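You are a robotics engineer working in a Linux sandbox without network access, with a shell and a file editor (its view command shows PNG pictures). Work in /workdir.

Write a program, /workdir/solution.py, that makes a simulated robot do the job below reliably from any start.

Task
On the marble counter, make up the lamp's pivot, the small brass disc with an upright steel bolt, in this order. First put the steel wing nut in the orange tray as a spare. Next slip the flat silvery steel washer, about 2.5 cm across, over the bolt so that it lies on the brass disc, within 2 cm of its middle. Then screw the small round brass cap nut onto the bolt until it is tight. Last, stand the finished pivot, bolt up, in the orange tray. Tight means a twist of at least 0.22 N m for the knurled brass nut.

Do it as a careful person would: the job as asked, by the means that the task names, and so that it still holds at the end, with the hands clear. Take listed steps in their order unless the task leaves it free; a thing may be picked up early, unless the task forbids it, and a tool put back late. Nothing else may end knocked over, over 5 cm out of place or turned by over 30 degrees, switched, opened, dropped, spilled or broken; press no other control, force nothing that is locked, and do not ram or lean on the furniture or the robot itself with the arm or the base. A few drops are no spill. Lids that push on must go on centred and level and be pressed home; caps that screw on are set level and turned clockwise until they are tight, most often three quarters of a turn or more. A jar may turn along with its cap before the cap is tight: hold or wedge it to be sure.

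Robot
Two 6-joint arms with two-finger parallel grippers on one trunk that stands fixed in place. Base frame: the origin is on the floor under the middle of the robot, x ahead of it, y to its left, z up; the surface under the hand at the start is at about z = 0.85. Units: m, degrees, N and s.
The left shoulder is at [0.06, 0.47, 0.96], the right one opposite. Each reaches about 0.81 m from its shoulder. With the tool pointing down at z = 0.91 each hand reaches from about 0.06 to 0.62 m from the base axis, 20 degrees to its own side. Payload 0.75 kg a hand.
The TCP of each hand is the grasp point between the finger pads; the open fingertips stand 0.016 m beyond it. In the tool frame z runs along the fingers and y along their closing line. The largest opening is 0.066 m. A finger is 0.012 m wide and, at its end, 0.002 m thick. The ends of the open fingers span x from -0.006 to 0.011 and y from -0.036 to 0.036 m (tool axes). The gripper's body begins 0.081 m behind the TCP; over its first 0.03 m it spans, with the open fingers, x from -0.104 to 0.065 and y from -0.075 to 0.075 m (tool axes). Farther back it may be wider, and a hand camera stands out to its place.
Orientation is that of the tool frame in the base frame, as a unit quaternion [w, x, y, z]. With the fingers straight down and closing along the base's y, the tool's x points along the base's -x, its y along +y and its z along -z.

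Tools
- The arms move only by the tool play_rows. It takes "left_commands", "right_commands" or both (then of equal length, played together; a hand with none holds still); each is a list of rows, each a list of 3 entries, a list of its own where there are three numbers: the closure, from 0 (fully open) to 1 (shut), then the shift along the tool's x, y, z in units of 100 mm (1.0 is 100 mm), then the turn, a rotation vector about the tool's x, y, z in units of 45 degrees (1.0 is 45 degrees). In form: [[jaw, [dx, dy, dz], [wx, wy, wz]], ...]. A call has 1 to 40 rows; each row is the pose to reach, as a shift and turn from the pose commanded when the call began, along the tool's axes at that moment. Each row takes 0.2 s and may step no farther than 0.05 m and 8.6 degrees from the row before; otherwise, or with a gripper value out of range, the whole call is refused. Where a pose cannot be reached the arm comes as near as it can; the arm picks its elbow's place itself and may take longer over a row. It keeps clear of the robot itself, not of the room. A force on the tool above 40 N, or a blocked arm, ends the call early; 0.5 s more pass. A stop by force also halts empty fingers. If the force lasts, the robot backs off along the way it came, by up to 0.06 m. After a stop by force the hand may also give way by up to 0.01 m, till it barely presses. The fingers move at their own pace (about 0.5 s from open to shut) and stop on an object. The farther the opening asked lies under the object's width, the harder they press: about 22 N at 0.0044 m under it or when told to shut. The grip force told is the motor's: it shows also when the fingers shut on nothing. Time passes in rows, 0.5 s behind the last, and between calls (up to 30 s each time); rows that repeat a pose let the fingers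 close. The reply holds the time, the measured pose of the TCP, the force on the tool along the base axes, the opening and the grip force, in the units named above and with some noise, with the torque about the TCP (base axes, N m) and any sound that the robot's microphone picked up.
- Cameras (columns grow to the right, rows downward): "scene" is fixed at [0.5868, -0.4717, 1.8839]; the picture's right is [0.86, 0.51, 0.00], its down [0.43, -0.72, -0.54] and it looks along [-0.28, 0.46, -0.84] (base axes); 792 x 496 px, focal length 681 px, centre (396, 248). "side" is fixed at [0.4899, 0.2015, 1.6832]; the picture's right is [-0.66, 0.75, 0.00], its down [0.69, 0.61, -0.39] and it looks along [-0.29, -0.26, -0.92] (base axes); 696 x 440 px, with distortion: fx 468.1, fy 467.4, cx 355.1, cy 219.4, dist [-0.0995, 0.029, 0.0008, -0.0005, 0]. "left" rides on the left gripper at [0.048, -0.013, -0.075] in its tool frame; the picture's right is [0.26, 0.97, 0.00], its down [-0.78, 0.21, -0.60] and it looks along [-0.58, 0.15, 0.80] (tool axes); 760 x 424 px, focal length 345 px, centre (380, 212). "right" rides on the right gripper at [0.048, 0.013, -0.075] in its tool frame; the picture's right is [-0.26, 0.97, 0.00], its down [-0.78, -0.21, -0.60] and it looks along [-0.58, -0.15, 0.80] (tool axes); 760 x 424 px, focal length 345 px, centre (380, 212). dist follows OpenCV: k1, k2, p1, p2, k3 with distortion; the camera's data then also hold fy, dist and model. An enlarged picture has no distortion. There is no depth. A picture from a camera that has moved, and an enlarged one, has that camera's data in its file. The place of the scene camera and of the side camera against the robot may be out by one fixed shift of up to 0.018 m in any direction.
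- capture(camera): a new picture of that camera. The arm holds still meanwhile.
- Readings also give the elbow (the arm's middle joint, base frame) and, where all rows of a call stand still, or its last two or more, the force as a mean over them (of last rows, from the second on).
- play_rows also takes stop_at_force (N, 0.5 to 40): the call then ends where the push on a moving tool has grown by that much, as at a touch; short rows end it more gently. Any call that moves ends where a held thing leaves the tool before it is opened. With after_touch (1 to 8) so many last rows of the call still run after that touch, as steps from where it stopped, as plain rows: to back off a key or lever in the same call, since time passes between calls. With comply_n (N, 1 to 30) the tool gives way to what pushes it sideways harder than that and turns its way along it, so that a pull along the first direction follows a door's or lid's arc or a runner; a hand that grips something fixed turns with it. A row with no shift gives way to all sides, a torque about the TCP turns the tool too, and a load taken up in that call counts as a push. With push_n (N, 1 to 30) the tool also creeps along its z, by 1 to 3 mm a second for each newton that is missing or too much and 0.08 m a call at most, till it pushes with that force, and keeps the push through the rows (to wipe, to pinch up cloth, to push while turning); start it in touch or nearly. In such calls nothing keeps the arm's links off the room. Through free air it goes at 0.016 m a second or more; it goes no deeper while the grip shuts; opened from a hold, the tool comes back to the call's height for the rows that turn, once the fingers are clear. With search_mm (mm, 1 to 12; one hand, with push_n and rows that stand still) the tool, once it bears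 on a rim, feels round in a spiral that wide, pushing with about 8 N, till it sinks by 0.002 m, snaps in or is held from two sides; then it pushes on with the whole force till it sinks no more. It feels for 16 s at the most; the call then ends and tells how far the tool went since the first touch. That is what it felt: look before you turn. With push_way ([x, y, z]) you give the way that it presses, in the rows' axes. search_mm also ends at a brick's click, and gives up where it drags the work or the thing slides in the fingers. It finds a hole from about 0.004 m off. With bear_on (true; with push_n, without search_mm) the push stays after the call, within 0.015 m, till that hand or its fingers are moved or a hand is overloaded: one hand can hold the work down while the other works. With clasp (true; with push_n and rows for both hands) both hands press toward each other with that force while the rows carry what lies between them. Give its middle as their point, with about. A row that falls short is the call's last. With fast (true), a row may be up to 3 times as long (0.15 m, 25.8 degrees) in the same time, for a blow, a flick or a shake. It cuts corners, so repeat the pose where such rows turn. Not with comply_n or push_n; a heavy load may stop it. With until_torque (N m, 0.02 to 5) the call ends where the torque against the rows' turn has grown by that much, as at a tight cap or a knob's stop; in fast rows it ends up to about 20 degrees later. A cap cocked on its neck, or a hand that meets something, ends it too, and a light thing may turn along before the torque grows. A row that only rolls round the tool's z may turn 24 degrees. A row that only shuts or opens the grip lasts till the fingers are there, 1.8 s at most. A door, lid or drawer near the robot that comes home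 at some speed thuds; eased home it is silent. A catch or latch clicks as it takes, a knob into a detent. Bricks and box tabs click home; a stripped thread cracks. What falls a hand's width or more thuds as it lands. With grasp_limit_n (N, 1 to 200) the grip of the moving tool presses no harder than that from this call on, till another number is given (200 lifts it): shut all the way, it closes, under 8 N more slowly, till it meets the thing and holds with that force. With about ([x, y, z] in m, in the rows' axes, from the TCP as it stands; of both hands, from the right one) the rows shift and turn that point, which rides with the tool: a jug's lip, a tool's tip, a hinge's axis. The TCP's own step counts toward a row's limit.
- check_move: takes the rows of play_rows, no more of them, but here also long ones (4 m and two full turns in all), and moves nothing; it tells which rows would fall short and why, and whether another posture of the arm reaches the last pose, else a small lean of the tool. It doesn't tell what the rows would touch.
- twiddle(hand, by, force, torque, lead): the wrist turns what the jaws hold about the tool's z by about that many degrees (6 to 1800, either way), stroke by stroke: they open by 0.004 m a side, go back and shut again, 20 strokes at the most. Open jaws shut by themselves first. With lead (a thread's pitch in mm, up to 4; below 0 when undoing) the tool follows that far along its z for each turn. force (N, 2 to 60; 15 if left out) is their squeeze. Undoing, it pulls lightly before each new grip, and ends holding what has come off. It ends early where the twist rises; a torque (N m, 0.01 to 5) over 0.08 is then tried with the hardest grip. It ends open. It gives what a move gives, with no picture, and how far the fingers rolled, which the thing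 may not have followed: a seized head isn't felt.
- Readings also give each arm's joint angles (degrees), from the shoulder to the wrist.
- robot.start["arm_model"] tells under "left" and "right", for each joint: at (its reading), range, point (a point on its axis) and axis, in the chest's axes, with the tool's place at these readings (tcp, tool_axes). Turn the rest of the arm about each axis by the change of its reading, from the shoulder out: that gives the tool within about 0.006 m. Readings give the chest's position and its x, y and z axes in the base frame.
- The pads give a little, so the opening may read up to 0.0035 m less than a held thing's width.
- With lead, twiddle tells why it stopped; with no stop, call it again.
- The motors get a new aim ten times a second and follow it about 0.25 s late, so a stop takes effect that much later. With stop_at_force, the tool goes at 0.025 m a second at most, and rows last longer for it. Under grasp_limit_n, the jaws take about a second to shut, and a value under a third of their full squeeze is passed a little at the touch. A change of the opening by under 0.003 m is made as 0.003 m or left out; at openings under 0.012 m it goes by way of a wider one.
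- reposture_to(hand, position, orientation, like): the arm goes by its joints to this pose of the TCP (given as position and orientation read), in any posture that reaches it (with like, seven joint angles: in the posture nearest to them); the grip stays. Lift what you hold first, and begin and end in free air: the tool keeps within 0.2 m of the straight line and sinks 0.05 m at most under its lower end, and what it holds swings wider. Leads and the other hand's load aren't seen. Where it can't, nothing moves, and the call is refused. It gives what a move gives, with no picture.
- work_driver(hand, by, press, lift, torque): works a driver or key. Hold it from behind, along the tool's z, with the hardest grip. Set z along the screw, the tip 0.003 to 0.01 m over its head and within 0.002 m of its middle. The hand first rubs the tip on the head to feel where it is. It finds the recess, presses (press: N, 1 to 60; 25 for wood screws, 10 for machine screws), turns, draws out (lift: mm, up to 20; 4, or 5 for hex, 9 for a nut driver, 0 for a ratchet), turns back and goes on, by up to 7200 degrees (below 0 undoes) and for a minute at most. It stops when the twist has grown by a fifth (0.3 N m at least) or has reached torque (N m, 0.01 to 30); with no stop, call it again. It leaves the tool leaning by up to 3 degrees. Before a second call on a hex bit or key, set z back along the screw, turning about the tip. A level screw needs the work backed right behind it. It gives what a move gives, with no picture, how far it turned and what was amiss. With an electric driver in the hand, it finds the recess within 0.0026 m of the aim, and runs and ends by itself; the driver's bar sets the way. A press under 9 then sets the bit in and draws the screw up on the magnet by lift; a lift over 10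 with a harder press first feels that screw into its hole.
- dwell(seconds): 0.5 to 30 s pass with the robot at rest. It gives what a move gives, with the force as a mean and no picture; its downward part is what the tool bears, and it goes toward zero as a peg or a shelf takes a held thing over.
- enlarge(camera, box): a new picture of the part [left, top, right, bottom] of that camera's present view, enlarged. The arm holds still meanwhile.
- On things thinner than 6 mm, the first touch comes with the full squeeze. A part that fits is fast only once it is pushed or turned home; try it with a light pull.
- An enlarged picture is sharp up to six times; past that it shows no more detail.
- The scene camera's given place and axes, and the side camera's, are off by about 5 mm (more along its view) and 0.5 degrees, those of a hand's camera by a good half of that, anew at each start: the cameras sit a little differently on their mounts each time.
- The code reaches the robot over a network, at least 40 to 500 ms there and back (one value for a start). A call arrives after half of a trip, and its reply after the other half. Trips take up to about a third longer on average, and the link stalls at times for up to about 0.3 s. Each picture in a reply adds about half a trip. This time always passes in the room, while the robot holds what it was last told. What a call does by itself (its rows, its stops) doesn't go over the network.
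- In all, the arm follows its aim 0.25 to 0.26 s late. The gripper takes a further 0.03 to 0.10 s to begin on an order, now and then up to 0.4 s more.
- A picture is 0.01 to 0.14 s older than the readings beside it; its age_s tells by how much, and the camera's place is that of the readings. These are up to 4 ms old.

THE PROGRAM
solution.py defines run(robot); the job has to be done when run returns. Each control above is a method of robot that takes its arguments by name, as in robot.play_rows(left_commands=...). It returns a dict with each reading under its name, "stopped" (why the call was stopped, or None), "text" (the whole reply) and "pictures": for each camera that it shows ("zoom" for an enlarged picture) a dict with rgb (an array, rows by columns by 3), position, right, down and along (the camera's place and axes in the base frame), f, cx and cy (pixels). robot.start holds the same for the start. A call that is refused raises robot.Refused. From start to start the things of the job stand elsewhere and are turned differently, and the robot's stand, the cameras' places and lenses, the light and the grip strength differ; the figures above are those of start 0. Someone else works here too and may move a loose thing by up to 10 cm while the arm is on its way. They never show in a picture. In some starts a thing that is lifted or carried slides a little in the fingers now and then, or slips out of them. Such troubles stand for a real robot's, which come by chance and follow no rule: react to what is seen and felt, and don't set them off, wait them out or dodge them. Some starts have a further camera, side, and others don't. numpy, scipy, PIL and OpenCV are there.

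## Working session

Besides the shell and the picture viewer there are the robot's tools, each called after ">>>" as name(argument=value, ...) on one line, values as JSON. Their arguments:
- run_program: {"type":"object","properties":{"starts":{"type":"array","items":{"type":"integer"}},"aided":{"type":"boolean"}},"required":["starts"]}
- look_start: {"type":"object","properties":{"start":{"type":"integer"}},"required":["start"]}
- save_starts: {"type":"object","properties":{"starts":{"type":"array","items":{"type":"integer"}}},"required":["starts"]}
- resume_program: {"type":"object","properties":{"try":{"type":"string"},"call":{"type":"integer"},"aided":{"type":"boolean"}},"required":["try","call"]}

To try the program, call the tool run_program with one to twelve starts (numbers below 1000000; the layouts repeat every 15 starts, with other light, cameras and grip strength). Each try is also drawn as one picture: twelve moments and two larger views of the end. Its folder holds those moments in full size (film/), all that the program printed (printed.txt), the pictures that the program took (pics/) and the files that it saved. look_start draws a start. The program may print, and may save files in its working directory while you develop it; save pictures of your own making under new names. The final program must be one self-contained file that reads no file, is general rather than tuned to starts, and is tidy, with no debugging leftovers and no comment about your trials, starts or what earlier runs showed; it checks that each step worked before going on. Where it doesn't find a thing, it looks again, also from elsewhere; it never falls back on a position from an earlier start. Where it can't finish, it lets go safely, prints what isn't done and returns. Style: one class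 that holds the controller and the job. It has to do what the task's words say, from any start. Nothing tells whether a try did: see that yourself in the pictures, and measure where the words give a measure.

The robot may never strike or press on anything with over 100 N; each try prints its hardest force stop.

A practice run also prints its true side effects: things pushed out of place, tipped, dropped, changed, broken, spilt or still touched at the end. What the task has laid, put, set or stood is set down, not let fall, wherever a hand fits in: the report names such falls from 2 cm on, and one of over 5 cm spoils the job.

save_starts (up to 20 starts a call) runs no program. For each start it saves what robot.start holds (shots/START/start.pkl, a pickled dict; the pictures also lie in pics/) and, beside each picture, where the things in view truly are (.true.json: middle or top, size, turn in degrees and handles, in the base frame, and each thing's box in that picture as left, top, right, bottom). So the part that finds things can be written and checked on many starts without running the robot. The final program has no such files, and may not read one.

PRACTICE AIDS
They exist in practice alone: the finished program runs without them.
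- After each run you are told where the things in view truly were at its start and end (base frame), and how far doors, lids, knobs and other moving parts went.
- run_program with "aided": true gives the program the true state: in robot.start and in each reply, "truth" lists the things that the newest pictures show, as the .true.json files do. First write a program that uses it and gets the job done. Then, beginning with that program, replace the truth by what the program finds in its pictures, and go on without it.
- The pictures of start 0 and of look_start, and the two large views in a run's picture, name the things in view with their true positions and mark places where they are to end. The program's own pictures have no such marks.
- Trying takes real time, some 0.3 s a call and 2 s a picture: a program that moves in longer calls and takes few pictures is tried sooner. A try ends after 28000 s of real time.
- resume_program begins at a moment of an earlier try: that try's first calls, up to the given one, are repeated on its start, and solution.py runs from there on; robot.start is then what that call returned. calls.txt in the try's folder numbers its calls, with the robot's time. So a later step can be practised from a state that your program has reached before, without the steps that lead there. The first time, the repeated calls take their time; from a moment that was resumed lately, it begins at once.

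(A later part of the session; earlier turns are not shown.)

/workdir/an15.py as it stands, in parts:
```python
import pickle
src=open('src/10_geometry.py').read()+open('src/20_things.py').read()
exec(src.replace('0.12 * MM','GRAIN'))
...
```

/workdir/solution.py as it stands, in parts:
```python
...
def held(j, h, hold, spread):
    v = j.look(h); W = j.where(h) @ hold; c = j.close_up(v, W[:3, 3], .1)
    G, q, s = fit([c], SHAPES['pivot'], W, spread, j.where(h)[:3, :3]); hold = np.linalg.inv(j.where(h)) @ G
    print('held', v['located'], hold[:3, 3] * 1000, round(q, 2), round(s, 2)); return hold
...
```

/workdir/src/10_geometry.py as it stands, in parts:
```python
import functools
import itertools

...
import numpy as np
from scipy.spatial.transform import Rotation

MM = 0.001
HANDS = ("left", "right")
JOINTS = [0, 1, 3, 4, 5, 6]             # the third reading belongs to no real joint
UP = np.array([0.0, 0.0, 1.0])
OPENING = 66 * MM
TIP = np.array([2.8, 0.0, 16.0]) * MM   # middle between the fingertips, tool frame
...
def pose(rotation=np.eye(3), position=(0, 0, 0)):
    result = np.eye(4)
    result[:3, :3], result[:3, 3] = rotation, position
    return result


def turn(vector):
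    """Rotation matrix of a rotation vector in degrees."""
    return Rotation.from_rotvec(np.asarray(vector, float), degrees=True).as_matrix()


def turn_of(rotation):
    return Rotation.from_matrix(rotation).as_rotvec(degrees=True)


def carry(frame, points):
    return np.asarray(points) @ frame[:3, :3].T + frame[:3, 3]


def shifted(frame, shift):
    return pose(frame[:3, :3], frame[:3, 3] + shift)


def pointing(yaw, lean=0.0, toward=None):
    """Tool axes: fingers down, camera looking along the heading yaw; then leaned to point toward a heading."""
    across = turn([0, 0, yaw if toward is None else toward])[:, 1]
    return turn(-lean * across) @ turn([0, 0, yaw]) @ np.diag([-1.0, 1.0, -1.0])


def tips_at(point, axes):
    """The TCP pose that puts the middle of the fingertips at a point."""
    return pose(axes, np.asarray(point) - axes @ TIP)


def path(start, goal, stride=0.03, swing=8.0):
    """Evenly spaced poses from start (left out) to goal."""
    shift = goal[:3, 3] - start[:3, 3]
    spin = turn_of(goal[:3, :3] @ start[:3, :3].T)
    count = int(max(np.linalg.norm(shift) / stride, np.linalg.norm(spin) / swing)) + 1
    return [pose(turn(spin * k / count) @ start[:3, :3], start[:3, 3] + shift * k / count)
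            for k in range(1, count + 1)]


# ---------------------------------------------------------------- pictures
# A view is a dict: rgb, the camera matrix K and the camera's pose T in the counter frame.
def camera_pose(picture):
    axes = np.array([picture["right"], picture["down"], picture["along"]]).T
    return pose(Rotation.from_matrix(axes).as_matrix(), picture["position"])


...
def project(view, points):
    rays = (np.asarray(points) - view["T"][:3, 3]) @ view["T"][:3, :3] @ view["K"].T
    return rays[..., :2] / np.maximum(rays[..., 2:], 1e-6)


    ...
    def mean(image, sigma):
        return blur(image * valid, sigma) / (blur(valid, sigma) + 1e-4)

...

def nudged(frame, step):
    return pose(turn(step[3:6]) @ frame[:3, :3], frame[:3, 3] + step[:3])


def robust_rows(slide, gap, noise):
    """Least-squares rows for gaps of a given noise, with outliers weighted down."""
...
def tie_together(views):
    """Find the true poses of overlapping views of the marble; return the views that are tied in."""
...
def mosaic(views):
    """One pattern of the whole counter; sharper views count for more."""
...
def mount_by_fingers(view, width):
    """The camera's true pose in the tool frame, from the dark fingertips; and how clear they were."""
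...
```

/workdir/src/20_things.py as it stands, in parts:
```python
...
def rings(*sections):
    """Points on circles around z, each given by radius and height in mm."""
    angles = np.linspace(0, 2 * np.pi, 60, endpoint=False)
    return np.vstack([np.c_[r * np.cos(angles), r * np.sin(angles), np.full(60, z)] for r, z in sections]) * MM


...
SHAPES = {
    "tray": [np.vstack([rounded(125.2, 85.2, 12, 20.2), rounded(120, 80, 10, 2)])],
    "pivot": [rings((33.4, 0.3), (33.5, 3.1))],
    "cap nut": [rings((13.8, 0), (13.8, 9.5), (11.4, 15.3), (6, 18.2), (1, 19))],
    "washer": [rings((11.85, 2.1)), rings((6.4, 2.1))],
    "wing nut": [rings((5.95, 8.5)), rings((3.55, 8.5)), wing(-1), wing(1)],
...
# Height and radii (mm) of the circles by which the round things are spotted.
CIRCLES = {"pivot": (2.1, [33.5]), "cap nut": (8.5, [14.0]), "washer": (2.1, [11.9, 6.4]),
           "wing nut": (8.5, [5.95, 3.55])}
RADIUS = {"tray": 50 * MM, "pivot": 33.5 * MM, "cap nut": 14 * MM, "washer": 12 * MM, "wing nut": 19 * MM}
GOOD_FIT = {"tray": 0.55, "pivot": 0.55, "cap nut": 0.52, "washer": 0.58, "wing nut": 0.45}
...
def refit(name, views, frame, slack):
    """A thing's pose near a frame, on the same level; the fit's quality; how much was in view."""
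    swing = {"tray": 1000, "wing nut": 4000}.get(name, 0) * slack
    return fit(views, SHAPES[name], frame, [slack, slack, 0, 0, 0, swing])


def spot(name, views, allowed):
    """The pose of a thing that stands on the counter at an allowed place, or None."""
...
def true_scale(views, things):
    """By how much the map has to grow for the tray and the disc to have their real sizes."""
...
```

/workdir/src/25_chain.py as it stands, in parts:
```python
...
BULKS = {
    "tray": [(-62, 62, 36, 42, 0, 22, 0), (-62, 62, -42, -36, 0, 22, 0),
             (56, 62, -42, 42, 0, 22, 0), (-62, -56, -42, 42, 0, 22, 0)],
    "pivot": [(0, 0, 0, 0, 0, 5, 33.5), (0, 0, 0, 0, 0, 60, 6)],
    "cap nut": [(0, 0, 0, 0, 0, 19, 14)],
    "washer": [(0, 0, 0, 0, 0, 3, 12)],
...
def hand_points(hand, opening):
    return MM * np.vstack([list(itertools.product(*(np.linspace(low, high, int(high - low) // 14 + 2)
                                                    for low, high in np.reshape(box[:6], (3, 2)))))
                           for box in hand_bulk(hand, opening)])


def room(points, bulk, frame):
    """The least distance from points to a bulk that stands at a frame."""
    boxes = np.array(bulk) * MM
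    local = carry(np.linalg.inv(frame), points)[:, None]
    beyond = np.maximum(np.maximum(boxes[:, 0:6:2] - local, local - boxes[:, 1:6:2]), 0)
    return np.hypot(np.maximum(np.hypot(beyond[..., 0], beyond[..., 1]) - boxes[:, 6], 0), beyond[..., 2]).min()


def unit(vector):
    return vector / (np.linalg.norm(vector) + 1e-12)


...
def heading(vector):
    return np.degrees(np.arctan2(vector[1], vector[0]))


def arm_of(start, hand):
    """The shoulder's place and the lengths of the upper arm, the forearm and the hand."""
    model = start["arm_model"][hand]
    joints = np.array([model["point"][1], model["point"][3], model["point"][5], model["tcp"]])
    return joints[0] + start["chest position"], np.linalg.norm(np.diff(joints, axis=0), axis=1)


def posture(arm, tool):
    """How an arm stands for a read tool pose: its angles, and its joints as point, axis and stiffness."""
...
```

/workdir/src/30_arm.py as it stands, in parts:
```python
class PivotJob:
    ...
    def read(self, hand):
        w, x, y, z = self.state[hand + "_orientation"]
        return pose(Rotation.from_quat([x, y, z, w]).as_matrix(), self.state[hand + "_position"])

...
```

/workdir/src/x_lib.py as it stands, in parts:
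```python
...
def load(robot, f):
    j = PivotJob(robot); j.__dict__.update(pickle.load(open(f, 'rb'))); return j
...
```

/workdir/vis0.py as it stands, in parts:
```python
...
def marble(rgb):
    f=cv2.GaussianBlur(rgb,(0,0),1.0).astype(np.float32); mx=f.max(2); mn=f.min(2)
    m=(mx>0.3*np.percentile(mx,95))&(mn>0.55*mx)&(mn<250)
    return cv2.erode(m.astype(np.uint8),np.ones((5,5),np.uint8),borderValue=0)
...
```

```bash
cd /workdir && cat > an16.py <<'EOF'
import pickle,sys
exec(open('src/10_geometry.py').read()+open('src/25_chain.py').read())
np.set_printoptions(precision=2,suppress=True,linewidth=200,sign=' ')
def rd(o,h):
    w,x,y,z=o[h+'_orientation']; return pose(Rotation.from_quat([x,y,z,w]).as_matrix(),o[h+'_position'])
def jac(arm,T):
    js=posture(arm,T)['joints']; js=[(js[0][0],UP,0)]+js+[(T[:3,3],T[:3,2],0)]
    return np.array([np.r_[np.radians(np.cross(a,T[:3,3]-p)),a] for p,a,_ in js]).T
def dq(arm,A,B):
    M=path(A,B,9,999)[0]; d=np.r_[(B-A)[:3,3],turn_of(B[:3,:3]@A[:3,:3].T)]
    return np.linalg.solve(jac(arm,nudged(A,d/2)),d)
def series(d,h):
    L=pickle.load(open(d+'/log.pkl','rb')); S=pickle.load(open('runs/007_start3/log.pkl','rb'))[0][2]; arm=arm_of(S,h)
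    aim=prev=rd(L[0][2],h); out=[]
    for i,(n,k,o) in enumerate(L):
        if n=='play_rows' and h+'_commands' in k:
            r=k[h+'_commands'][-1]; aim=aim@pose(turn(np.array(r[2])*45),np.array(r[1])/10); T=rd(o,h)
            if o['stopped']: break
            out.append((i,dq(arm,prev,T),dq(arm,T,aim),np.linalg.norm((T[:3,3]-arm[0])[:2]))); prev=T
    return out
if __name__=='__main__':
    for i,m,l,r in series(sys.argv[1],sys.argv[2]):
        if int(sys.argv[3])<=i<=int(sys.argv[4]): print(i,'r%.2f'%r,'moved',m[:5].round(1),'lag',l)
EOF
python3 an16.py runs/007_start3 left 0 141 | sed 's/  */ /g' | awk 'NR<20||NR>32||NR%3==0'; python3 an16.py runs/015_start3 right 0 141| sed 's/  */ /g'
```

```text
6 r0.50 moved [-10.3 32.8 -29.3 -5.5 1.2] lag [-0.33 0.18 -0.09 -0.41 0.19 -0.16]
11 r0.42 moved [ 5.7 -17.1 29.6 -0.3 -11. ] lag [ 0.21 -1.76 0.44 -0.26 -0.36 -0.02]
16 r0.34 moved [ 9.5 -15.5 19.8 -0. -4.5] lag [ 0.34 -1.22 0.52 0.2 -0.27 0.19]
27 r0.53 moved [ -8.8 33. -36.6 3.7 -5.3] lag [-0.09 0.37 -0.28 -0.08 -0.16 0.38]
31 r0.53 moved [ 0. 1.5 6.9 -0.6 -8.7] lag [ 0.02 0.45 0.34 -0.23 -0.25 0.08]
35 r0.53 moved [ 0. 1.2 2. -0.3 -2.5] lag [-0.01 0.32 0.01 -0.06 -0.19 0.01]
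36 r0.53 moved [ 0. 0.2 -0.1 0. 0.1] lag [ 0.02 0.3 -0.15 -0.1 -0.18 -0.09]
37 r0.53 moved [-0. 0.1 -0.3 0. 0.2] lag [ 0.07 0.23 -0.11 -0.14 -0.22 0.1 ]
38 r0.53 moved [ 0. 0.1 -0.1 0. 0.1] lag [ 0.11 0.14 -0.05 -0.17 -0.28 0.16]
39 r0.53 moved [ 0. 0.6 0.4 -0.1 -1.5] lag [ 0.11 0.25 0.77 -0.17 -0.71 0.31]
40 r0.53 moved [-0. 0.1 1.1 0. -1.1] lag [ 0.15 0.2 0.55 -0.2 -0.39 0.39]
41 r0.53 moved [ 0. 0.2 0.1 0.1 0. ] lag [ 0.17 0.02 0.52 -0.3 -0.38 0.48]
45 r0.53 moved [ 0. 0. 0.4 -0. -0.5] lag [ 0.16 0.22 0.28 -0.26 -0.17 0.6 ]
46 r0.53 moved [ 0. 0.1 -0. -0. -0.2] lag [ 0.14 0.31 0.48 -0.23 -0.3 0.58]
47 r0.53 moved [ 0. -0.1 0.2 -0. -0.3] lag [ 0.1 0.48 0.63 -0.19 -0.48 0.55]
48 r0.53 moved [-0. -0.1 0.1 0.1 -0.2] lag [ 0.12 0.64 0.86 -0.26 -0.75 0.6 ]
49 r0.53 moved [-0. -0.2 0.4 0. -0.4] lag [ 0.11 0.93 0.84 -0.29 -0.77 0.61]
54 r0.53 moved [ 0.4 -0.1 0.2 0.3 -0.2] lag [-0.31 1.02 0.65 -0.6 -0.61 0.14]
58 r0.53 moved [ 0. -1. -11.9 0.2 15.2] lag [-0.01 -2.76 1.15 -0.05 -0.7 0.02]
66 r0.46 moved [ 0.1 -0.6 1.1 0. -2.1] lag [ 0.08 -1.75 0.76 0.18 -0.84 0.04]
72 r0.46 moved [-0. 0.1 0.7 0.1 -0.7] lag [-0.03 -1.45 0.47 0.33 -0.38 -0.24]
78 r0.46 moved [ 0. -0. 0.6 -0. -0.9] lag [-0.15 -0.62 0.27 0.3 -0.18 -0.36]
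82 r0.46 moved [-0.1 0. 0.2 0.2 -0.4] lag [-0.18 -0.08 0.53 0.13 -0.55 -0.16]
85 r0.46 moved [-0. 0.3 0.1 -0. -0.4] lag [-0.19 0.36 0.67 0.21 -0.61 -0.22]
86 r0.46 moved [-0. 0.2 0.5 -0. -0.7] lag [-0.16 0.32 0.67 0.21 -0.57 -0.2 ]
87 r0.46 moved [ 0. 0.2 0.5 0. -0.8] lag [-0.16 0.36 0.61 0.18 -0.44 -0.19]
88 r0.46 moved [-0.1 0.1 0.7 0.1 -0.8] lag [-0.07 0.5 0.33 0.05 -0.33 -0.02]
89 r0.46 moved [ 0. 0.4 0.2 -0.1 -0.5] lag [-0.1 0.46 0.32 0.1 -0.39 -0.21]
90 r0.46 moved [-0. 0.2 0.3 0. -0.6] lag [-0.06 0.66 0.22 0.05 -0.38 -0.16]
92 r0.46 moved [ 0. 0.1 -0. -0. 0.1] lag [-0.09 0.59 0.23 0.1 -0.44 -0.2 ]
93 r0.46 moved [ 0.1 -3.7 -9.2 0.1 14.7] lag [-0.09 -1.24 -1.05 0.17 0.4 -0.3 ]
98 r0.38 moved [ -3.8 -12.6 21.1 0.1 -7.6] lag [ 0.01 -1.09 0.21 -0.15 -0.21 -0.15]
102 r0.38 moved [-0.2 2.4 5.7 0. -9.8] lag [-0.04 0.63 0.38 -0.01 -0.39 -0.18]
106 r0.38 moved [-0. 1.8 1.5 -0. -3. ] lag [-0.06 0.48 0.43 -0.02 -0.37 0.01]
107 r0.38 moved [ 0.1 0. 0.2 -0.1 -0.2] lag [-0.14 0.52 0.36 0.13 -0.29 -0.17]
108 r0.38 moved [-0. 1.1 1.1 0. -2.2] lag [-0.15 0.84 0.24 0.09 -0.35 -0.06]
109 r0.38 moved [ 0. 0.5 0.1 -0.1 -0.3] lag [-0.21 0.73 0.13 0.22 -0.33 -0.16]
110 r0.38 moved [-0.1 0.2 -0. 0.1 0. ] lag [-0.15 0.6 0.05 0.15 -0.36 -0.02]
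111 r0.38 moved [ 0. 0.2 -0.1 0. 0.1] lag [-0.15 0.33 0.03 0.12 -0.46 0.04]
112 r0.38 moved [ 0. -0. -0. 0.1 -0. ] lag [-0.15 0.18 -0.07 -0.02 -0.41 0.07]
113 r0.38 moved [-0. 0. -0. -0.1 -0.1] lag [-0.14 -0. -0.12 -0.03 -0.32 0.07]
118 r0.38 moved [ 0. -0. 0.1 -0.2 -0.3] lag [-0.16 0.05 -0.21 0.19 0.01 0.03]
122 r0.38 moved [ 0.2 -6. -8.7 0.2 16.4] lag [-0.16 -1.42 -0. 0.23 -0.29 -0.37]
123 r0.46 moved [ 4.3 12.2 -20.3 0.1 6.4] lag [-0.16 0.53 -0.45 0.35 -0.05 -0.39]
127 r0.46 moved [-0.2 1.1 1.2 0.1 -2.8] lag [-0.21 0.47 0.58 0.2 -0.58 0.14]
128 r0.46 moved [-0. -0. 1.1 -0. -1.1] lag [-0.3 0.54 0.39 0.18 -0.3 -0.18]
129 r0.46 moved [-0.1 0. 0.4 -0. -0.2] lag [-0.35 0.54 0.18 0.19 -0.11 -0.15]
130 r0.46 moved [-0.1 -0. 0.1 -0. -0.1] lag [-0.32 0.61 -0.08 0.19 0.15 -0.14]
133 r0.46 moved [-0.1 0.2 0.3 -0. -0.5] lag [-0.18 0.77 -0.01 0.15 -0.01 -0.06]
134 r0.46 moved [ 0. 0.5 0. 0.1 -0. ] lag [-0.1 0.48 0.17 0.05 -0.34 -0.06]
135 r0.46 moved [ 0. 0. 0.1 -0.2 -0.4] lag [-0.06 0.41 0.09 0.18 -0.11 -0.13]
136 r0.46 moved [-0. 0.1 -0. 0.1 0.1] lag [ 0.04 0.25 0.17 0.14 -0.16 -0.24]
137 r0.46 moved [ 0.1 -0. 0. -0. -0. ] lag [-0.01 0.13 0.17 0.15 -0.16 -0.44]
139 r0.46 moved [ 0. -0. 0.1 -0.1 -0.2] lag [-0.05 0.28 0.38 0.21 -0.42 -0.49]
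140 r0.46 moved [-0. 0.1 0.4 -0. -0.5] lag [-0.05 0.34 0.3 0.21 -0.4 -0.35]
141 r0.46 moved [ 0. 0.2 0.2 -0. -0.3] lag [-0.06 0.35 0.38 0.21 -0.49 -0.24]
30 r0.61 moved [ 21. 29.5 -12.5 -12. -63. ] lag [-0.06 0.4 -0.81 1.33 -0.39 -0.84]
33 r0.62 moved [-0.1 6.1 -0.6 0.2 -5.7] lag [-0.22 0.33 -0.73 1.05 -0.08 -0.64]
36 r0.65 moved [-0.2 6.4 -7.1 0.7 0.4] lag [-0.18 0.28 -0.61 0.77 -0.04 -0.56]
37 r0.65 moved [ 0. 0.6 -0.8 -0.3 0.2] lag [-0.3 0.07 -0.18 1.52 -0.35 -1.28]
41 r0.68 moved [ -0.2 9.6 -10.9 0.9 1.3] lag [-0.25 0.25 -0.63 1.11 -0.19 -0.87]
42 r0.69 moved [-0. 0.6 -1.1 0.4 0.3] lag [-0.29 0.34 -0.64 0.95 -0.2 -0.77]
43 r0.69 moved [-0.1 0.3 -0.2 0.2 -0.2] lag [-0.24 0.25 -0.75 0.8 -0.03 -0.59]
47 r0.69 moved [-0. 0.1 -1.1 -0. 0.6] lag [-0.22 0.4 -0.92 0.73 0.28 -0.56]
51 r0.70 moved [-0.1 1.9 -6.2 -0.4 4.6] lag [-0.06 0.46 -1.06 0.89 0.25 -0.27]
52 r0.71 moved [ 0. 0.7 -1.7 0.5 1.1] lag [-0.01 0.18 -0.57 0.54 -0.09 -0.05]
56 r0.70 moved [ 0.1 0.1 1.9 -0.2 -0.2] lag [-0.07 -1.97 0.1 0.86 -0.4 -0.4 ]
57 r0.70 moved [ 0.1 -1.5 0.3 0.1 0.5] lag [-0.22 -2.6 0.05 1.41 -0.36 -1.02]
58 r0.70 moved [-0.2 -1. 0.3 1.3 -0.1] lag [-0.17 -2.45 0.07 0.49 -0.44 -0.09]
59 r0.70 moved [-0. -0.2 0.1 -0. -0.3] lag [-0.17 -2.44 0.43 0.16 -0.62 0.3 ]
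60 r0.70 moved [ 0. -0.1 0.5 -0.8 -0.3] lag [-0.2 -2.43 0.52 0.56 -0.79 -0.23]
69 r0.70 moved [-0. -0.3 0.3 0.1 -0.2] lag [-0.17 -2.18 0.21 0.43 -0.59 -0.11]
89 r0.70 moved [-0.2 -0.2 0.1 0.1 0.2] lag [-0. -1.94 0.11 0.36 -0.79 0.1 ]
90 r0.70 moved [ 0.3 0.5 -2.4 -0.8 -0. ] lag [ 0. 0.26 -0.43 0.61 -0.58 -0.18]
91 r0.71 moved [ 0. 2.4 -0.5 -0.4 -0.6] lag [ 0.05 0.23 -0.46 0.65 -0.44 -0.06]
92 r0.69 moved [-0. -0.3 6.5 -0.1 -5.6] lag [ 0.04 -1.5 0.5 0.97 0.1 -0.89]
93 r0.69 moved [ 0.1 -0.8 1.3 -0.4 0.1] lag [-0.01 -2.18 0.35 1.6 0.43 -1.68]
94 r0.69 moved [ 0. -0.5 0.1 0.7 0.9] lag [-0.07 -2.57 0.27 1.35 0.14 -1.17]
95 r0.69 moved [-0. -0.7 0.1 1.8 0.3] lag [-0.1 -2.33 0.09 -0.23 -0.19 0.7 ]
96 r0.64 moved [ -0.2 -15.1 16. -0.9 -1.4] lag [-0.18 -2.2 0.49 0.4 -0.55 -0.1 ]
97 r0.63 moved [-0. -0.6 1.4 0. -0.8] lag [-0.04 -2.19 0.72 -0.13 -0.88 0.52]
98 r0.63 moved [-0. -0.2 0.7 0. -0.5] lag [ 0.1 -2.15 0.69 -0.71 -0.98 1.2 ]
102 r0.33 moved [-20.5 -36. 14. 11.5 69.9] lag [ 0.14 -0.85 -0.2 -0.06 0.41 0.48]
```

```bash
cd /workdir && for d in runs/006_start* runs/003_start9; do echo $d; for h in left right; do python3 an16.py $d $h 0 30 | sed 's/  */ /g'; done; done
```

```text
runs/006_start0
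6 r0.49 moved [-20.2 29.6 -31.4 -5.3 6.5] lag [-0.18 1.06 -2.44 -0.68 1.54 -0.32]
11 r0.42 moved [ 5.9 -16.5 28. -0.5 -10.2] lag [ 0.17 -1.56 0.06 -0.38 0.05 -0.21]
16 r0.34 moved [ 9.2 -15.8 19.8 0.2 -4.1] lag [ 0.63 -0.72 0.12 -0.17 -0.25 0.5 ]
1 r0.39 moved [-10.9 -10.9 23.2 6. -7. ] lag [ 0.05 -1.2 0.36 0.09 0.14 0.21]
21 r0.49 moved [ 8.8 20.7 -33.6 -0.2 12.3] lag [ 0.5 0.95 -0.62 -0.16 0.1 -0.04]
runs/006_start10
6 r0.50 moved [ -0.5 25.2 -24.6 -5.3 4.2] lag [-0.08 0.67 -0.9 -0.48 0.6 0.26]
11 r0.42 moved [ 6.4 -16.9 28.8 -0.6 -10.4] lag [-0.17 -1.49 0.66 -0.02 -0.53 -0.36]
16 r0.34 moved [ 9.1 -15.5 19.8 0.3 -4.2] lag [ 0.39 -0.97 0.69 0.13 -0.76 0.41]
1 r0.39 moved [-1.2 -5. 14.5 5.9 -4.3] lag [ 0.02 -0.94 -0.02 0.32 0.16 0.19]
21 r0.49 moved [ 9.3 21.7 -35. -0.2 12.8] lag [-0.03 0.07 0.7 0.08 -0.49 -0.57]
runs/006_start13
6 r0.50 moved [-21.1 33.6 -36.5 -5.4 7.5] lag [ 0.05 0.25 0.04 -0.57 0.15 0.08]
11 r0.42 moved [ 6.1 -16.8 29.6 -0.4 -10.9] lag [ 0.26 -1.92 0.6 -0.33 -0.44 0.03]
16 r0.34 moved [ 9.8 -15.3 19.6 0. -4.4] lag [ 0.14 -1.57 0.89 0.1 -0.38 0.12]
1 r0.39 moved [-11.6 -18.9 39.9 6. -15.8] lag [-0.13 -0.83 -0.12 0.14 0.19 -0.07]
21 r0.49 moved [ 8.7 21.2 -34.4 -0.2 12.1] lag [ 0.39 0.74 -0.23 -0.03 0.32 -0. ]
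runs/006_start2
6 r0.50 moved [ -0.4 25.4 -28.2 -5.5 7.3] lag [-0.1 0.59 -0.61 -0.32 0.42 0.18]
11 r0.42 moved [ 6.1 -16.8 29. -0.3 -10.7] lag [ 0.05 -1.61 0.7 -0.15 -0.43 -0.04]
16 r0.34 moved [ 9.4 -15.5 20. 0. -4.5] lag [ 0.25 -1.1 0.51 0.27 -0.3 0.11]
1 r0.39 moved [-10.4 -10.5 22.3 6.2 -6.3] lag [-0.31 -0.96 0.3 0.02 -0.32 -0.18]
21 r0.49 moved [ 8.9 21.3 -33.8 -0.3 11.7] lag [ 0.06 0.54 -0.4 -0.13 0.24 -0.33]
runs/006_start4
6 r0.49 moved [-21.8 37.1 -32.8 -5.2 0.7] lag [ 0.03 0.61 -1.42 -0.75 0.65 0.17]
11 r0.42 moved [ 6.2 -16.6 28.3 -0.6 -10.4] lag [ 0.13 -1.93 0.72 -0.34 -0.57 -0.08]
16 r0.34 moved [ 9.6 -15.6 20. 0.2 -4.5] lag [ 0.12 -1.35 0.61 -0.06 -0.48 0.23]
1 r0.39 moved [-12. -19.3 36.4 6.3 -11.8] lag [ 0. -1.13 0.17 -0.12 -0.03 -0.17]
21 r0.49 moved [ 9.1 20.8 -33.5 -0.5 11.9] lag [ 0.13 0.95 -0.91 -0.01 0.4 -0.12]
runs/006_start7
6 r0.50 moved [-42.3 34.7 -30.5 -5.5 0.5] lag [ 0.19 -0.31 0.46 -0.94 0.01 0.13]
11 r0.42 moved [ 6. -17.6 30.4 -0.4 -11.6] lag [ 0.42 -1.67 0.08 -0.68 0.12 0.04]
16 r0.34 moved [ 9.4 -15.2 19.6 0.3 -4.5] lag [ 0.62 -1.46 0.38 -0.49 0.23 0.59]
1 r0.38 moved [ 53.5 13.4 -13.2 6.2 4.9] lag [-0.26 0.33 -0.48 0.94 0.22 -0.15]
21 r0.49 moved [ 9.1 23.1 -34.4 -0.4 12.3] lag [-0.12 0.03 -0.52 0.93 0.09 -0.41]
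runs/003_start9Traceback (most recent call last):
  File "/workdir/an16.py", line 22, in <module>
    for i,m,l,r in series(sys.argv[1],sys.argv[2]):
                   ~~~~~~^^^^^^^^^^^^^^^^^^^^^^^^^
  File "/workdir/an16.py", line 15, in series
    for i,(n,k,o) in enumerate(L):
          ^^^^^^^
ValueError: too many values to unpack (expected 3)
Traceback (most recent call last):
  File "/workdir/an16.py", line 22, in <module>
    for i,m,l,r in series(sys.argv[1],sys.argv[2]):
                   ~~~~~~^^^^^^^^^^^^^^^^^^^^^^^^^
  File "/workdir/an16.py", line 15, in series
    for i,(n,k,o) in enumerate(L):
          ^^^^^^^
ValueError: too many values to unpack (expected 3)
```

```bash
cd /workdir && mkdir -p old && cp -r src old/src_0 && python3 - <<'EOF'
import re
def sub(f,a,b):
    s=open(f).read(); assert s.count(a)==1,(f,a,s.count(a)); open(f,'w').write(s.replace(a,b))
g='src/10_geometry.py'
sub(g,'import functools\n','"""Makes up the lamp\'s pivot: wing nut into the tray, washer and cap nut onto the bolt, pivot into the tray.\n\nThe hand cameras map the marble\'s pattern and then read their true poses off it, which makes up for the\nsoft joints. Poses are 4 x 4 matrices in the counter frame: the base frame, raised to the marble.\n"""\nimport collections\nimport functools\n')
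sub(g,'JOINTS = [0, 1, 3, 4, 5, 6]             # the third reading belongs to no real joint\n','')
sub(g,'from scipy.spatial','from scipy.ndimage import maximum_filter1d\nfrom scipy.spatial')
s=open(g).read(); i=s.index('def path('); j=s.index('# ---------------------------------------------------------------- pictures')
s=s[:i]+'''def upright(x=0.0, y=0.0, z=0.0, yaw=0.0):
    return pose(turn([0, 0, yaw]), (x, y, z))


def path(start, goal, stride=0.03, roll=0.0):
    """Evenly spaced poses from start (left out) to goal, with so much of the turn made round the tool's z."""
    shift = goal[:3, 3] - start[:3, 3]
    spin = turn_of(goal[:3, :3] @ turn([0, 0, -roll]) @ start[:3, :3].T)
    count = int(max(np.linalg.norm(shift) / stride, (np.linalg.norm(spin) + abs(roll)) / 8)) + 1
    return [nudged(start, part * np.r_[shift, spin]) @ upright(yaw=part * roll)
            for part in np.linspace(0, 1, count + 1)[1:]]


'''+s[j:]
n='''def nudged(frame, step):
    return pose(turn(step[3:6]) @ frame[:3, :3], frame[:3, 3] + step[:3])


'''
s=s.replace(n,'').replace('def pointing(',n+'def pointing(')
open(g,'w').write(s)
t='src/20_things.py'
sub(t,'rings((13.8, 0), (13.8, 9.5),','rings((14.35, 0), (14.35, 8.6),')
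sub(t,'"cap nut": (8.5, [14.0])','"cap nut": (8.5, [14.3])')
c='src/25_chain.py'
s=open(c).read().rstrip('\n')+'''


def swung(arm, tool, angle):
    """A read tool pose turned upward about the shoulder."""
    shoulder, across, _ = posture(arm, tool)["joints"][0]
    swing = turn(-angle * across)
    return pose(swing, shoulder - swing @ shoulder) @ tool


def sag(arm, tool):
    """By about how many degrees the shoulder trails its aim while it lifts the arm."""
    return 3.2 * np.linalg.norm((tool[:3, 3] - arm[0])[:2])


# ---------------------------------------------------------------- grips

# The pads' point of contact (x, and depth behind the tips), its height on the thing, the opening
# around and on the thing, all in mm; and the steepest lean of the hand in degrees.
Grip = collections.namedtuple("Grip", "x depth height opening width lean")
GRIPS = {"wing nut": Grip(2.8, 3.0, 5.0, 25, 12, 40), "washer": Grip(2.8, 1.2, 1.2, 38, 22.6, 20),
         "cap nut": Grip(0.8, 4.0, 5.5, 44, 26.6, 30), "pivot": Grip(2.0, 10.0, 54.0, 44, 26.6, 40)}


def grip_on(name, lean=0):
    """A thing's pose in the tool frame when a hand that leans so far grips it."""
    grip, axes = GRIPS[name], pointing(0, lean)
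    pad = np.array([grip.x + 2 * np.sign(lean), 0, 16 - grip.depth])
    height = grip.height + 3 * np.sin(np.radians(abs(lean)))
    return np.linalg.inv(pose(axes, (height * UP - axes @ pad) * MM))
'''
open(c,'w').write(s)
EOF
cat > src/30_arm.py <<'EOF'


# ---------------------------------------------------------------- the job

STATIONS = [("right", 0.29, -0.16, 0), ("left", 0.29, 0.03, -15), ("left", 0.29, 0.12, -5),
            ("left", 0.29, 0.22, 0), ("right", 0.29, -0.04, 15)]    # hand, x, y and yaw for an overview
REST = {"left": (0.25, 0.38, 0.16), "right": (0.25, -0.38, 0.16)}
MEETING = np.array([0.37, 0.15, 0.055])     # where both hands can work on the pivot at once
TRAY_FLOOR, TRAY_RIM = 3 * MM, 22 * MM
DISC_TOP, BOLT_TOP, THREAD_END = 5 * MM, 60 * MM, 49 * MM
PITCH = 1.5 * MM
TIGHT = 0.22                                # N m
WRIST_STOP = 160.0                          # degrees of roll to either side


class PivotJob:
    """Controls both arms and does the job. A step that goes wrong raises RuntimeError and is tried again."""

    def __init__(self, robot):
        self.robot = robot
        self.state = robot.start
        self.first_pictures = robot.start["pictures"]
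        self.arms = {hand: arm_of(robot.start, hand) for hand in HANDS}
        self.aim = {hand: self.read(hand) for hand in HANDS}
        self.opening = dict.fromkeys(HANDS, OPENING)
        self.error = {hand: upright(z=-0.85) for hand in HANDS}
        self.read_mount, self.mount = {}, {}
        self.marble = self.area = None
        self.things = {}                    # each loose thing's pose; None while it is lost from sight
        self.held = dict.fromkeys(HANDS)    # the name of what each hand carries
        self.hold = None                    # the carried thing's pose in the tool frame

    # ------------------------------------------------------------ the arms

    def call(self, tool, **arguments):
        reply = getattr(self.robot, tool)(**arguments)
        if "left_position" in reply:
            self.state = reply
        return reply

    def read(self, hand):
        w, x, y, z = self.state[hand + "_orientation"]
        return pose(Rotation.from_quat([x, y, z, w]).as_matrix(), self.state[hand + "_position"])

    def corrected(self, hand, read):
        error = self.error[hand]
        return pose(error[:3, :3] @ read[:3, :3], read[:3, 3] + error[:3, 3])

    def as_read(self, hand, frame):
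        error = self.error[hand]
        return pose(error[:3, :3].T @ frame[:3, :3], frame[:3, 3] - error[:3, 3])

    def where(self, hand):
        return self.corrected(hand, self.read(hand))

    def width(self, hand):
        return self.state[hand + "_width"]

    def angles(self, hand, tool):
        return posture(self.arms[hand], self.as_read(hand, tool))

    def miss(self, hand, goal):
        """The shift of the fingertips and the turn that are still lacking."""
        now = self.where(hand)
        return carry(goal, TIP) - carry(now, TIP), turn_of(goal[:3, :3] @ now[:3, :3].T)

    def play(self, hand, aims):
        """Send read poses as rows; tell whether they ran to their end."""
        for first in range(0, len(aims), 40):
            batch = aims[first:first + 40]
            steps = [np.linalg.inv(self.aim[hand]) @ aim for aim in batch]
            rows = [[1 - self.opening[hand] / OPENING, (step[:3, 3] * 10).tolist(),
                     (turn_of(step[:3, :3]) / 45).tolist()] for step in steps]
            reply = self.call("play_rows", **{hand + "_commands": rows})
            self.aim[hand] = batch[-1]
            if reply["stopped"] or "out of reach" in reply["text"]:
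                self.aim[hand] = self.read(hand)
                return False
        return True

    def taut(self, hand, goal):
        """The aim with the shoulder's friction taken up toward a read pose; and whether the shoulder lifts."""
        arm, aim = self.arms[hand], self.aim[hand]
        now, aimed, wanted = (posture(arm, tool)["lift"] for tool in (self.read(hand), aim, goal))
        if wanted > now + 0.25:
            return swung(arm, aim, max(0.0, now + sag(arm, aim) - aimed)), True
        return swung(arm, aim, min(0.0, now - aimed) if wanted < now - 0.25 else 0.0), False

    def glide(self, hand, goal, stride=0.03):
        """Go straight to about a pose; the soft joints leave the tool some millimetres off."""
        arm, goal = self.arms[hand], self.as_read(hand, goal)
        for pace in (stride, stride / 3):
            start, lifting = self.taut(hand, goal)
            aims = path(start, swung(arm, goal, sag(arm, goal) * lifting), pace)
            if self.play(hand, [start] + aims + aims[-1:]):
                return
        raise RuntimeError(f"the {hand} hand was stopped on its way")

    def nudge(self, hand, shift, spin=(0, 0, 0)):
        """Move the fingertips on from where they are, so that the joints' lag is kept."""
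        lever = self.aim[hand][:3, :3] @ TIP
        step = np.r_[shift + lever - turn(spin) @ lever, spin]
        start, _ = self.taut(hand, nudged(self.read(hand), step))
        aims = path(start, nudged(start, step), 0.01)
        if not self.play(hand, aims + aims[-1:]):
            raise RuntimeError(f"the {hand} hand was stopped")

    def settle(self, hand, goal, across=0.7 * MM, height=2 * MM, tries=8):
        """Work the tool onto a pose in free air, against the joints' friction."""
        for _ in range(tries):
            shift, spin = self.miss(hand, goal)
            if np.linalg.norm(shift[:2]) < across and abs(shift[2]) < height and np.linalg.norm(spin) < 1.0:
                return
            self.nudge(hand, shift - np.clip(0.3 * shift, -2 * MM, 2 * MM), spin - np.clip(0.5 * spin, -0.4, 0.4))

    def press(self, hand, force):
        """Bear down harder by so many newtons, without dragging sideways."""
        tool, step = self.read(hand), np.zeros(6)
        for point, axis, stiffness in posture(self.arms[hand], tool)["joints"]:
            motion = np.cross(axis, tool[:3, 3] - point)
            step -= np.r_[motion, np.degrees(axis)] * motion[2] * force / stiffness
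        self.play(hand, path(self.aim[hand], nudged(self.aim[hand], step), 0.005))

    def lower(self, hand, goal):
        """Ease the tool down to a pose, or until it touches something; return the height that is left."""
        stalled = 0.0
        for _ in range(60):
            shift, spin = self.miss(hand, goal)
            if shift[2] > -0.7 * MM:
                break
            drop = min(3 * MM, 0.3 * MM - shift[2])
            self.nudge(hand, np.r_[0.6 * shift[:2], -drop], 0.3 * spin)
            sunk = self.miss(hand, goal)[0][2] - shift[2]
            stalled = stalled + drop if sunk < 0.25 * drop else 0.0
            if stalled > (5 if self.state[hand + "_wrist_force"][2] > 9 else 11) * MM:
                self.press(hand, -4)
                break
        return -self.miss(hand, goal)[0][2]

    def roll(self, hand, angle, pitch=0.0, pace=20.0):
        """Turn the tool round its own z, clockwise if above zero, following a thread's pitch."""
        parts = np.linspace(0, angle, int(abs(angle) / pace) + 2)[1:]
        if not self.play(hand, [self.aim[hand] @ upright(z=pitch * part / 360, yaw=part) for part in parts]):
            raise RuntimeError(f"the {hand} wrist was stopped")

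    def set_opening(self, hand, opening):
        self.opening[hand] = opening
        self.play(hand, [self.aim[hand]] * 2)
EOF
cat > src/40_look.py <<'EOF'

    # ------------------------------------------------------------ looking

    def hand_view(self, hand, picture):
        read = camera_pose(picture) @ np.linalg.inv(self.read_mount[hand])
        return dict(view_of(picture, self.corrected(hand, read) @ self.mount[hand]), hand=hand, read=read)

    def learn_error(self, view):
        """Take the gap between a located view and its readings as that hand's present error."""
        hand, read = view["hand"], view["read"]
        true = view["T"] @ np.linalg.inv(self.mount[hand])
        self.error[hand] = pose(true[:3, :3] @ read[:3, :3].T, true[:3, 3] - read[:3, 3])

    def capture(self, hand):
        self.call("dwell", seconds=0.5)
        return self.call("capture", camera=hand)["pictures"][hand]

    def enlarge(self, hand, middle, zoom):
        rows, columns = self.first_pictures[hand]["rgb"].shape[:2]
        half = np.array([columns, rows]) / 2 / zoom
        middle = np.clip(middle, half, [columns, rows] - half)
        box = [int(round(value)) for value in np.r_[middle - half, middle + half]]
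        return self.call("enlarge", camera=hand, box=box)["pictures"]["zoom"]

    def tiles(self, hand):
        """Two enlarged pictures that cover the middle of a hand's view."""
        wide = self.first_pictures[hand]
        return [self.enlarge(hand, [wide["cx"], wide["cy"] * row], 2.0) for row in (0.5, 1.3)]

    def look(self, hand):
        """A view from a hand, which also tells where that hand truly is."""
        picture = self.capture(hand)
        self.read_mount[hand] = np.linalg.inv(self.read(hand)) @ camera_pose(picture)
        view = self.hand_view(hand, picture)
        if locate_camera(view, self.marble):
            self.learn_error(view)
        return view

    def close_up(self, view, point, span):
        """An enlarged view of what lies within span around a point of a hand's present view."""
        depth = (point - view["T"][:3, 3]) @ view["T"][:3, 2]
        zoom = view["rgb"].shape[0] * depth / (view["K"][0, 0] * span)
        if zoom < 1.3:
            return view
        return self.hand_view(view["hand"], self.enlarge(view["hand"], project(view, point), min(zoom, 6)))

    def find_mount(self, hand):
        """Measure how the camera sits against the fingertips; tell first how clearly they showed."""
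        wide = self.first_pictures[hand]
        picture = self.enlarge(hand, [wide["cx"], wide["cy"] - 0.16 * wide["f"]], 2.0)
        read_mount = np.linalg.inv(self.read(hand)) @ camera_pose(picture)
        mount, clear = mount_by_fingers(view_of(picture, read_mount), self.width(hand))
        return clear, read_mount, mount

    def survey(self):
        """Photograph the counter from both hands, map the marble and spot the things."""
        shots, mounts = [], {hand: [] for hand in HANDS}
        for hand, x, y, yaw in STATIONS:
            self.glide(hand, pose(pointing(yaw, -8), (x, y, 0.18)))
            shots.append((hand, self.capture(hand), self.tiles(hand)))
            mounts[hand].append(self.find_mount(hand))
        for hand in HANDS:
            _, self.read_mount[hand], self.mount[hand] = max(mounts[hand], key=lambda each: each[0])
        wides = tie_together([dict(self.hand_view(hand, wide), tiles=tiles) for hand, wide, tiles in shots])
        self.marble = mosaic(wides)
        views = []
        for wide in wides:
            self.learn_error(wide)
            views += [self.hand_view(wide["hand"], tile) for tile in wide["tiles"]]
        views = [view for view in views if locate_camera(view, self.marble)]
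        self.things = {}
        for name in RADIUS:
            self.things[name] = spot(name, views, lambda place: self.vacant(place, name))
        found = [frame for frame in self.things.values() if frame is not None]
        if len(found) < 3:
            raise RuntimeError("the counter does not show clearly")
        scale = true_scale(views, self.things)
        middle = np.mean([frame[:3, 3] for frame in found], axis=0)
        for frame in [view["T"] for view in wides + views] + found:
            frame[:3, 3] = middle + scale * (frame[:3, 3] - middle)
        self.area = np.percentile([frame[:2, 3] for frame in found], [0, 100], axis=0).T
        self.marble = mosaic(wides + views)
        for wide in wides:
            self.learn_error(wide)

    def others(self, name):
        return [(other, frame) for other, frame in self.things.items() if other != name and frame is not None]

    def vacant(self, place, name):
        """Whether no other known thing stands at that place."""
        return all(np.linalg.norm((place - frame[:3, 3])[:2]) > RADIUS[other] for other, frame in self.others(name))

    def find(self, *names):
        """Look from one place after another for those of the things that are lost from sight."""
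        for (ahead, aside, height), (hand, x, y, yaw) in itertools.product([(0, 0, 0.18), (0.06, 10, 0.14)], STATIONS):
            lost = [name for name in names if self.things[name] is None]
            if not lost:
                return
            self.make_way(hand)
            self.travel(hand, pose(pointing(yaw + aside, -8), (x + ahead, y, height)))
            views = [self.look(hand)] + [self.hand_view(hand, tile) for tile in self.tiles(hand)]
            for name in lost:
                self.things[name] = spot(name, views, lambda place: self.vacant(place, name))
        for name in names:
            if self.things[name] is None:
                raise RuntimeError(f"the {name} is nowhere to be seen")

    def sight(self, view, name, slack=4 * MM):
        """Correct a thing's pose by a hand's present view, and make sure that it is still there."""
        close = self.close_up(view, self.things[name][:3, 3], 2 * RADIUS[name] + 0.03)
        self.things[name], quality, _ = refit(name, [close], self.things[name], slack)
        if quality < GOOD_FIT[name] - 0.1:
            self.things[name] = spot(name, [view], lambda place: self.vacant(place, name))
            raise RuntimeError(f"the {name} is not where it was expected")

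    def feel_hold(self, hand):
        """Make sure that the fingers have not shut on nothing."""
        name = self.held[hand]
        if name and self.width(hand) < 5 * MM:
            self.held[hand] = self.things[name] = None
            raise RuntimeError(f"the {name} has slipped from the fingers")

    def sight_hold(self, view):
        """Measure how the carried thing lies in the fingers."""
        hand = view["hand"]
        self.feel_hold(hand)
        name, tool = self.held[hand], self.where(hand)
        pinch = upright(z=GRIPS[name].height * MM)
        solids = [solid - pinch[:3, 3] for solid in SHAPES[name]]
        close = self.close_up(view, (tool @ self.hold)[:3, 3], 2 * RADIUS[name] + 0.03)
        tilt = 0 if name == "cap nut" else 15
        frame = tool @ self.hold @ pinch
        for spread in ([4 * MM, 0, 6 * MM, 0, tilt], [MM, 0.7 * MM, MM, 0, tilt / 5]):
            frame, quality, _ = fit([close], solids, frame, spread, tool[:3, :3])
        if quality < GOOD_FIT[name] - 0.15:
            raise RuntimeError(f"the {name} does not sit well in the fingers")
        self.hold = np.linalg.inv(tool) @ frame @ np.linalg.inv(pinch)
EOF
cat > src/50_handle.py <<'EOF'

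    # ------------------------------------------------------------ choosing a way

    def strain(self, hand, tool):
        """How near to its limits a pose takes an arm: zero when easy, infinite when out of reach."""
        angles = self.angles(hand, tool)
        margins = np.array([angles["lift"] - 12, angles["bend"] - 26, angles["flex"] - 15, 115 - angles["flex"],
                            80 - angles["swivel"], 170 - abs(angles["roll"])])
        if margins.min() < 0:
            return np.inf
        return (np.maximum(1 - margins / 20, 0) ** 2).sum() + (angles["roll"] / 150) ** 2

    def gaps(self, name, points):
        """The distances from some points to each of the things other than the named one."""
        return np.array([room(points, BULKS[other], frame) for other, frame in self.others(name)] + [1.0])

    def effort(self, hand, name, tool):
        """The strain of a tool pose, plus a price for bringing the open hand near to other things."""
        strain = self.strain(hand, tool)
        if strain == np.inf:
            return strain
        gaps = self.gaps(name, carry(tool, hand_points(hand, GRIPS[name].opening * MM)))
        return strain + 3 * (np.maximum(1 - gaps / (15 * MM), 0) ** 3).sum() if gaps.min() > MM else np.inf

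    def easiest(self, hand, name, frames, hold):
        """The least effort with which a hand holds a thing at one of the poses or their like; and that pose."""
        yaws = range(0, 360, 180 if name == "wing nut" else 15)
        options = [frame @ upright(yaw=yaw) for frame in frames for yaw in yaws]
        efforts = [self.effort(hand, name, option @ np.linalg.inv(hold)) for option in options]
        return min(efforts), options[np.argmin(efforts)]

    def plan(self, name, start, goals, to_screw=False):
        """The best hand and lean for taking a thing from a start to one of the goals, or None."""
        ways = [("left", 0)] if to_screw else list(itertools.product(HANDS, range(-30, 41, 10)))
        efforts = {(hand, lean): (lean / 25) ** 2 + sum(self.easiest(hand, name, frames, grip_on(name, lean))[0]
                                                        for frames in ([start], goals))
                   for hand, lean in ways if abs(lean) <= GRIPS[name].lean}
        best = min(efforts, key=efforts.get)
        return best if efforts[best] < np.inf else None

    def free_spots(self, name, near):
        """Poses on the bare counter among the things, those nearest to a place first."""
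        xs, ys = (np.arange(low, high + MM, 0.02) for low, high in self.area)
        places = [np.array([x, y, 0]) for x in xs for y in ys]
        places = [place for place in places
                  if self.vacant(place, name) and self.gaps(name, [place]).min() > RADIUS[name] + 0.015]
        places.sort(key=lambda place: np.linalg.norm(place - near))
        return [upright(*place, yaw) for place in places[:12] for yaw in ((0, 60, 120) if name == "wing nut" else (0,))]

    def eased(self, hand, tool):
        """A pose leaned outward about the fingertips as far as the arm needs to reach it."""
        tips = carry(tool, TIP)
        across = unit(np.cross(tips - self.arms[hand][0], UP))
        leaned = (tips_at(tips, turn(lean * across) @ tool[:3, :3]) for lean in range(0, 40, 2))
        return next((each for each in leaned if self.strain(hand, each) < np.inf), tool)

    def headroom(self, hand, tool):
        """How much higher a hand has to pass: well over everything when empty, just clear of it when loaded."""
        name = self.held[hand]
        if not name:
            return max(0.0, 0.1 - carry(tool, TIP)[2])
        load = carry(self.hold, np.vstack(SHAPES[name]))
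        points = carry(tool, np.vstack([hand_points(hand, GRIPS[name].width * MM), load]))
        rise = max(0.0, 0.016 - points[:, 2].min())
        while self.gaps(name, points + rise * UP).min() < 0.014:
            rise += 0.004
        return rise

    # ------------------------------------------------------------ handling

    def travel(self, hand, goal):
        """Rise and go across to a pose, or to a safe height over it."""
        start = self.where(hand)
        roll = self.angles(hand, goal)["roll"] - self.angles(hand, start)["roll"]
        route = [start] + path(start, goal, 0.0125, roll)
        leg, stride = (4, 0.015) if self.held[hand] else (12, 0.03)
        heights = maximum_filter1d([tool[2, 3] + self.headroom(hand, tool) for tool in route], 9)
        for k in [*range(0, len(route) - 1, leg), -1]:
            stop = self.eased(hand, shifted(route[k], (heights[k] - route[k][2, 3]) * UP))
            if k or self.miss(hand, stop)[0][2] > 5 * MM:
                self.glide(hand, stop, stride if k else 0.012)
            lack = self.miss(hand, stop)[0][2]
            if lack > 6 * MM:
                self.nudge(hand, lack * UP)
            self.feel_hold(hand)

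    def park(self, hand):
        rest = tips_at(REST[hand], pointing(0))
        if np.linalg.norm(self.miss(hand, rest)[0]) > 0.05:
            self.travel(hand, rest)

    def make_way(self, hand):
        self.park("left" if hand == "right" else "right")

    def reach_round(self, hand, name, hold, heights):
        """Lower the open fingers round a thing, with a look from each of the heights; return the height left."""
        grip = np.linalg.inv(hold)
        for height in heights:
            self.settle(hand, shifted(self.things[name] @ grip, height * UP), 1.5 * MM, 3 * MM)
            self.sight(self.look(hand), name)
        self.settle(hand, shifted(self.things[name] @ grip, 6 * MM * UP))
        return self.lower(hand, shifted(self.things[name] @ grip, -2.5 * MM * UP * (name == "washer")))

    def pick(self, hand, name, lean):
        self.make_way(hand)
        hold = grip_on(name, lean)
        self.things[name] = self.easiest(hand, name, [self.things[name]], hold)[1]
        self.opening[hand] = GRIPS[name].opening * MM
        self.travel(hand, self.things[name] @ np.linalg.inv(hold))
        self.sight(self.look(hand), name)
        if self.reach_round(hand, name, hold, (0.035, 0.012)) > 5 * MM:
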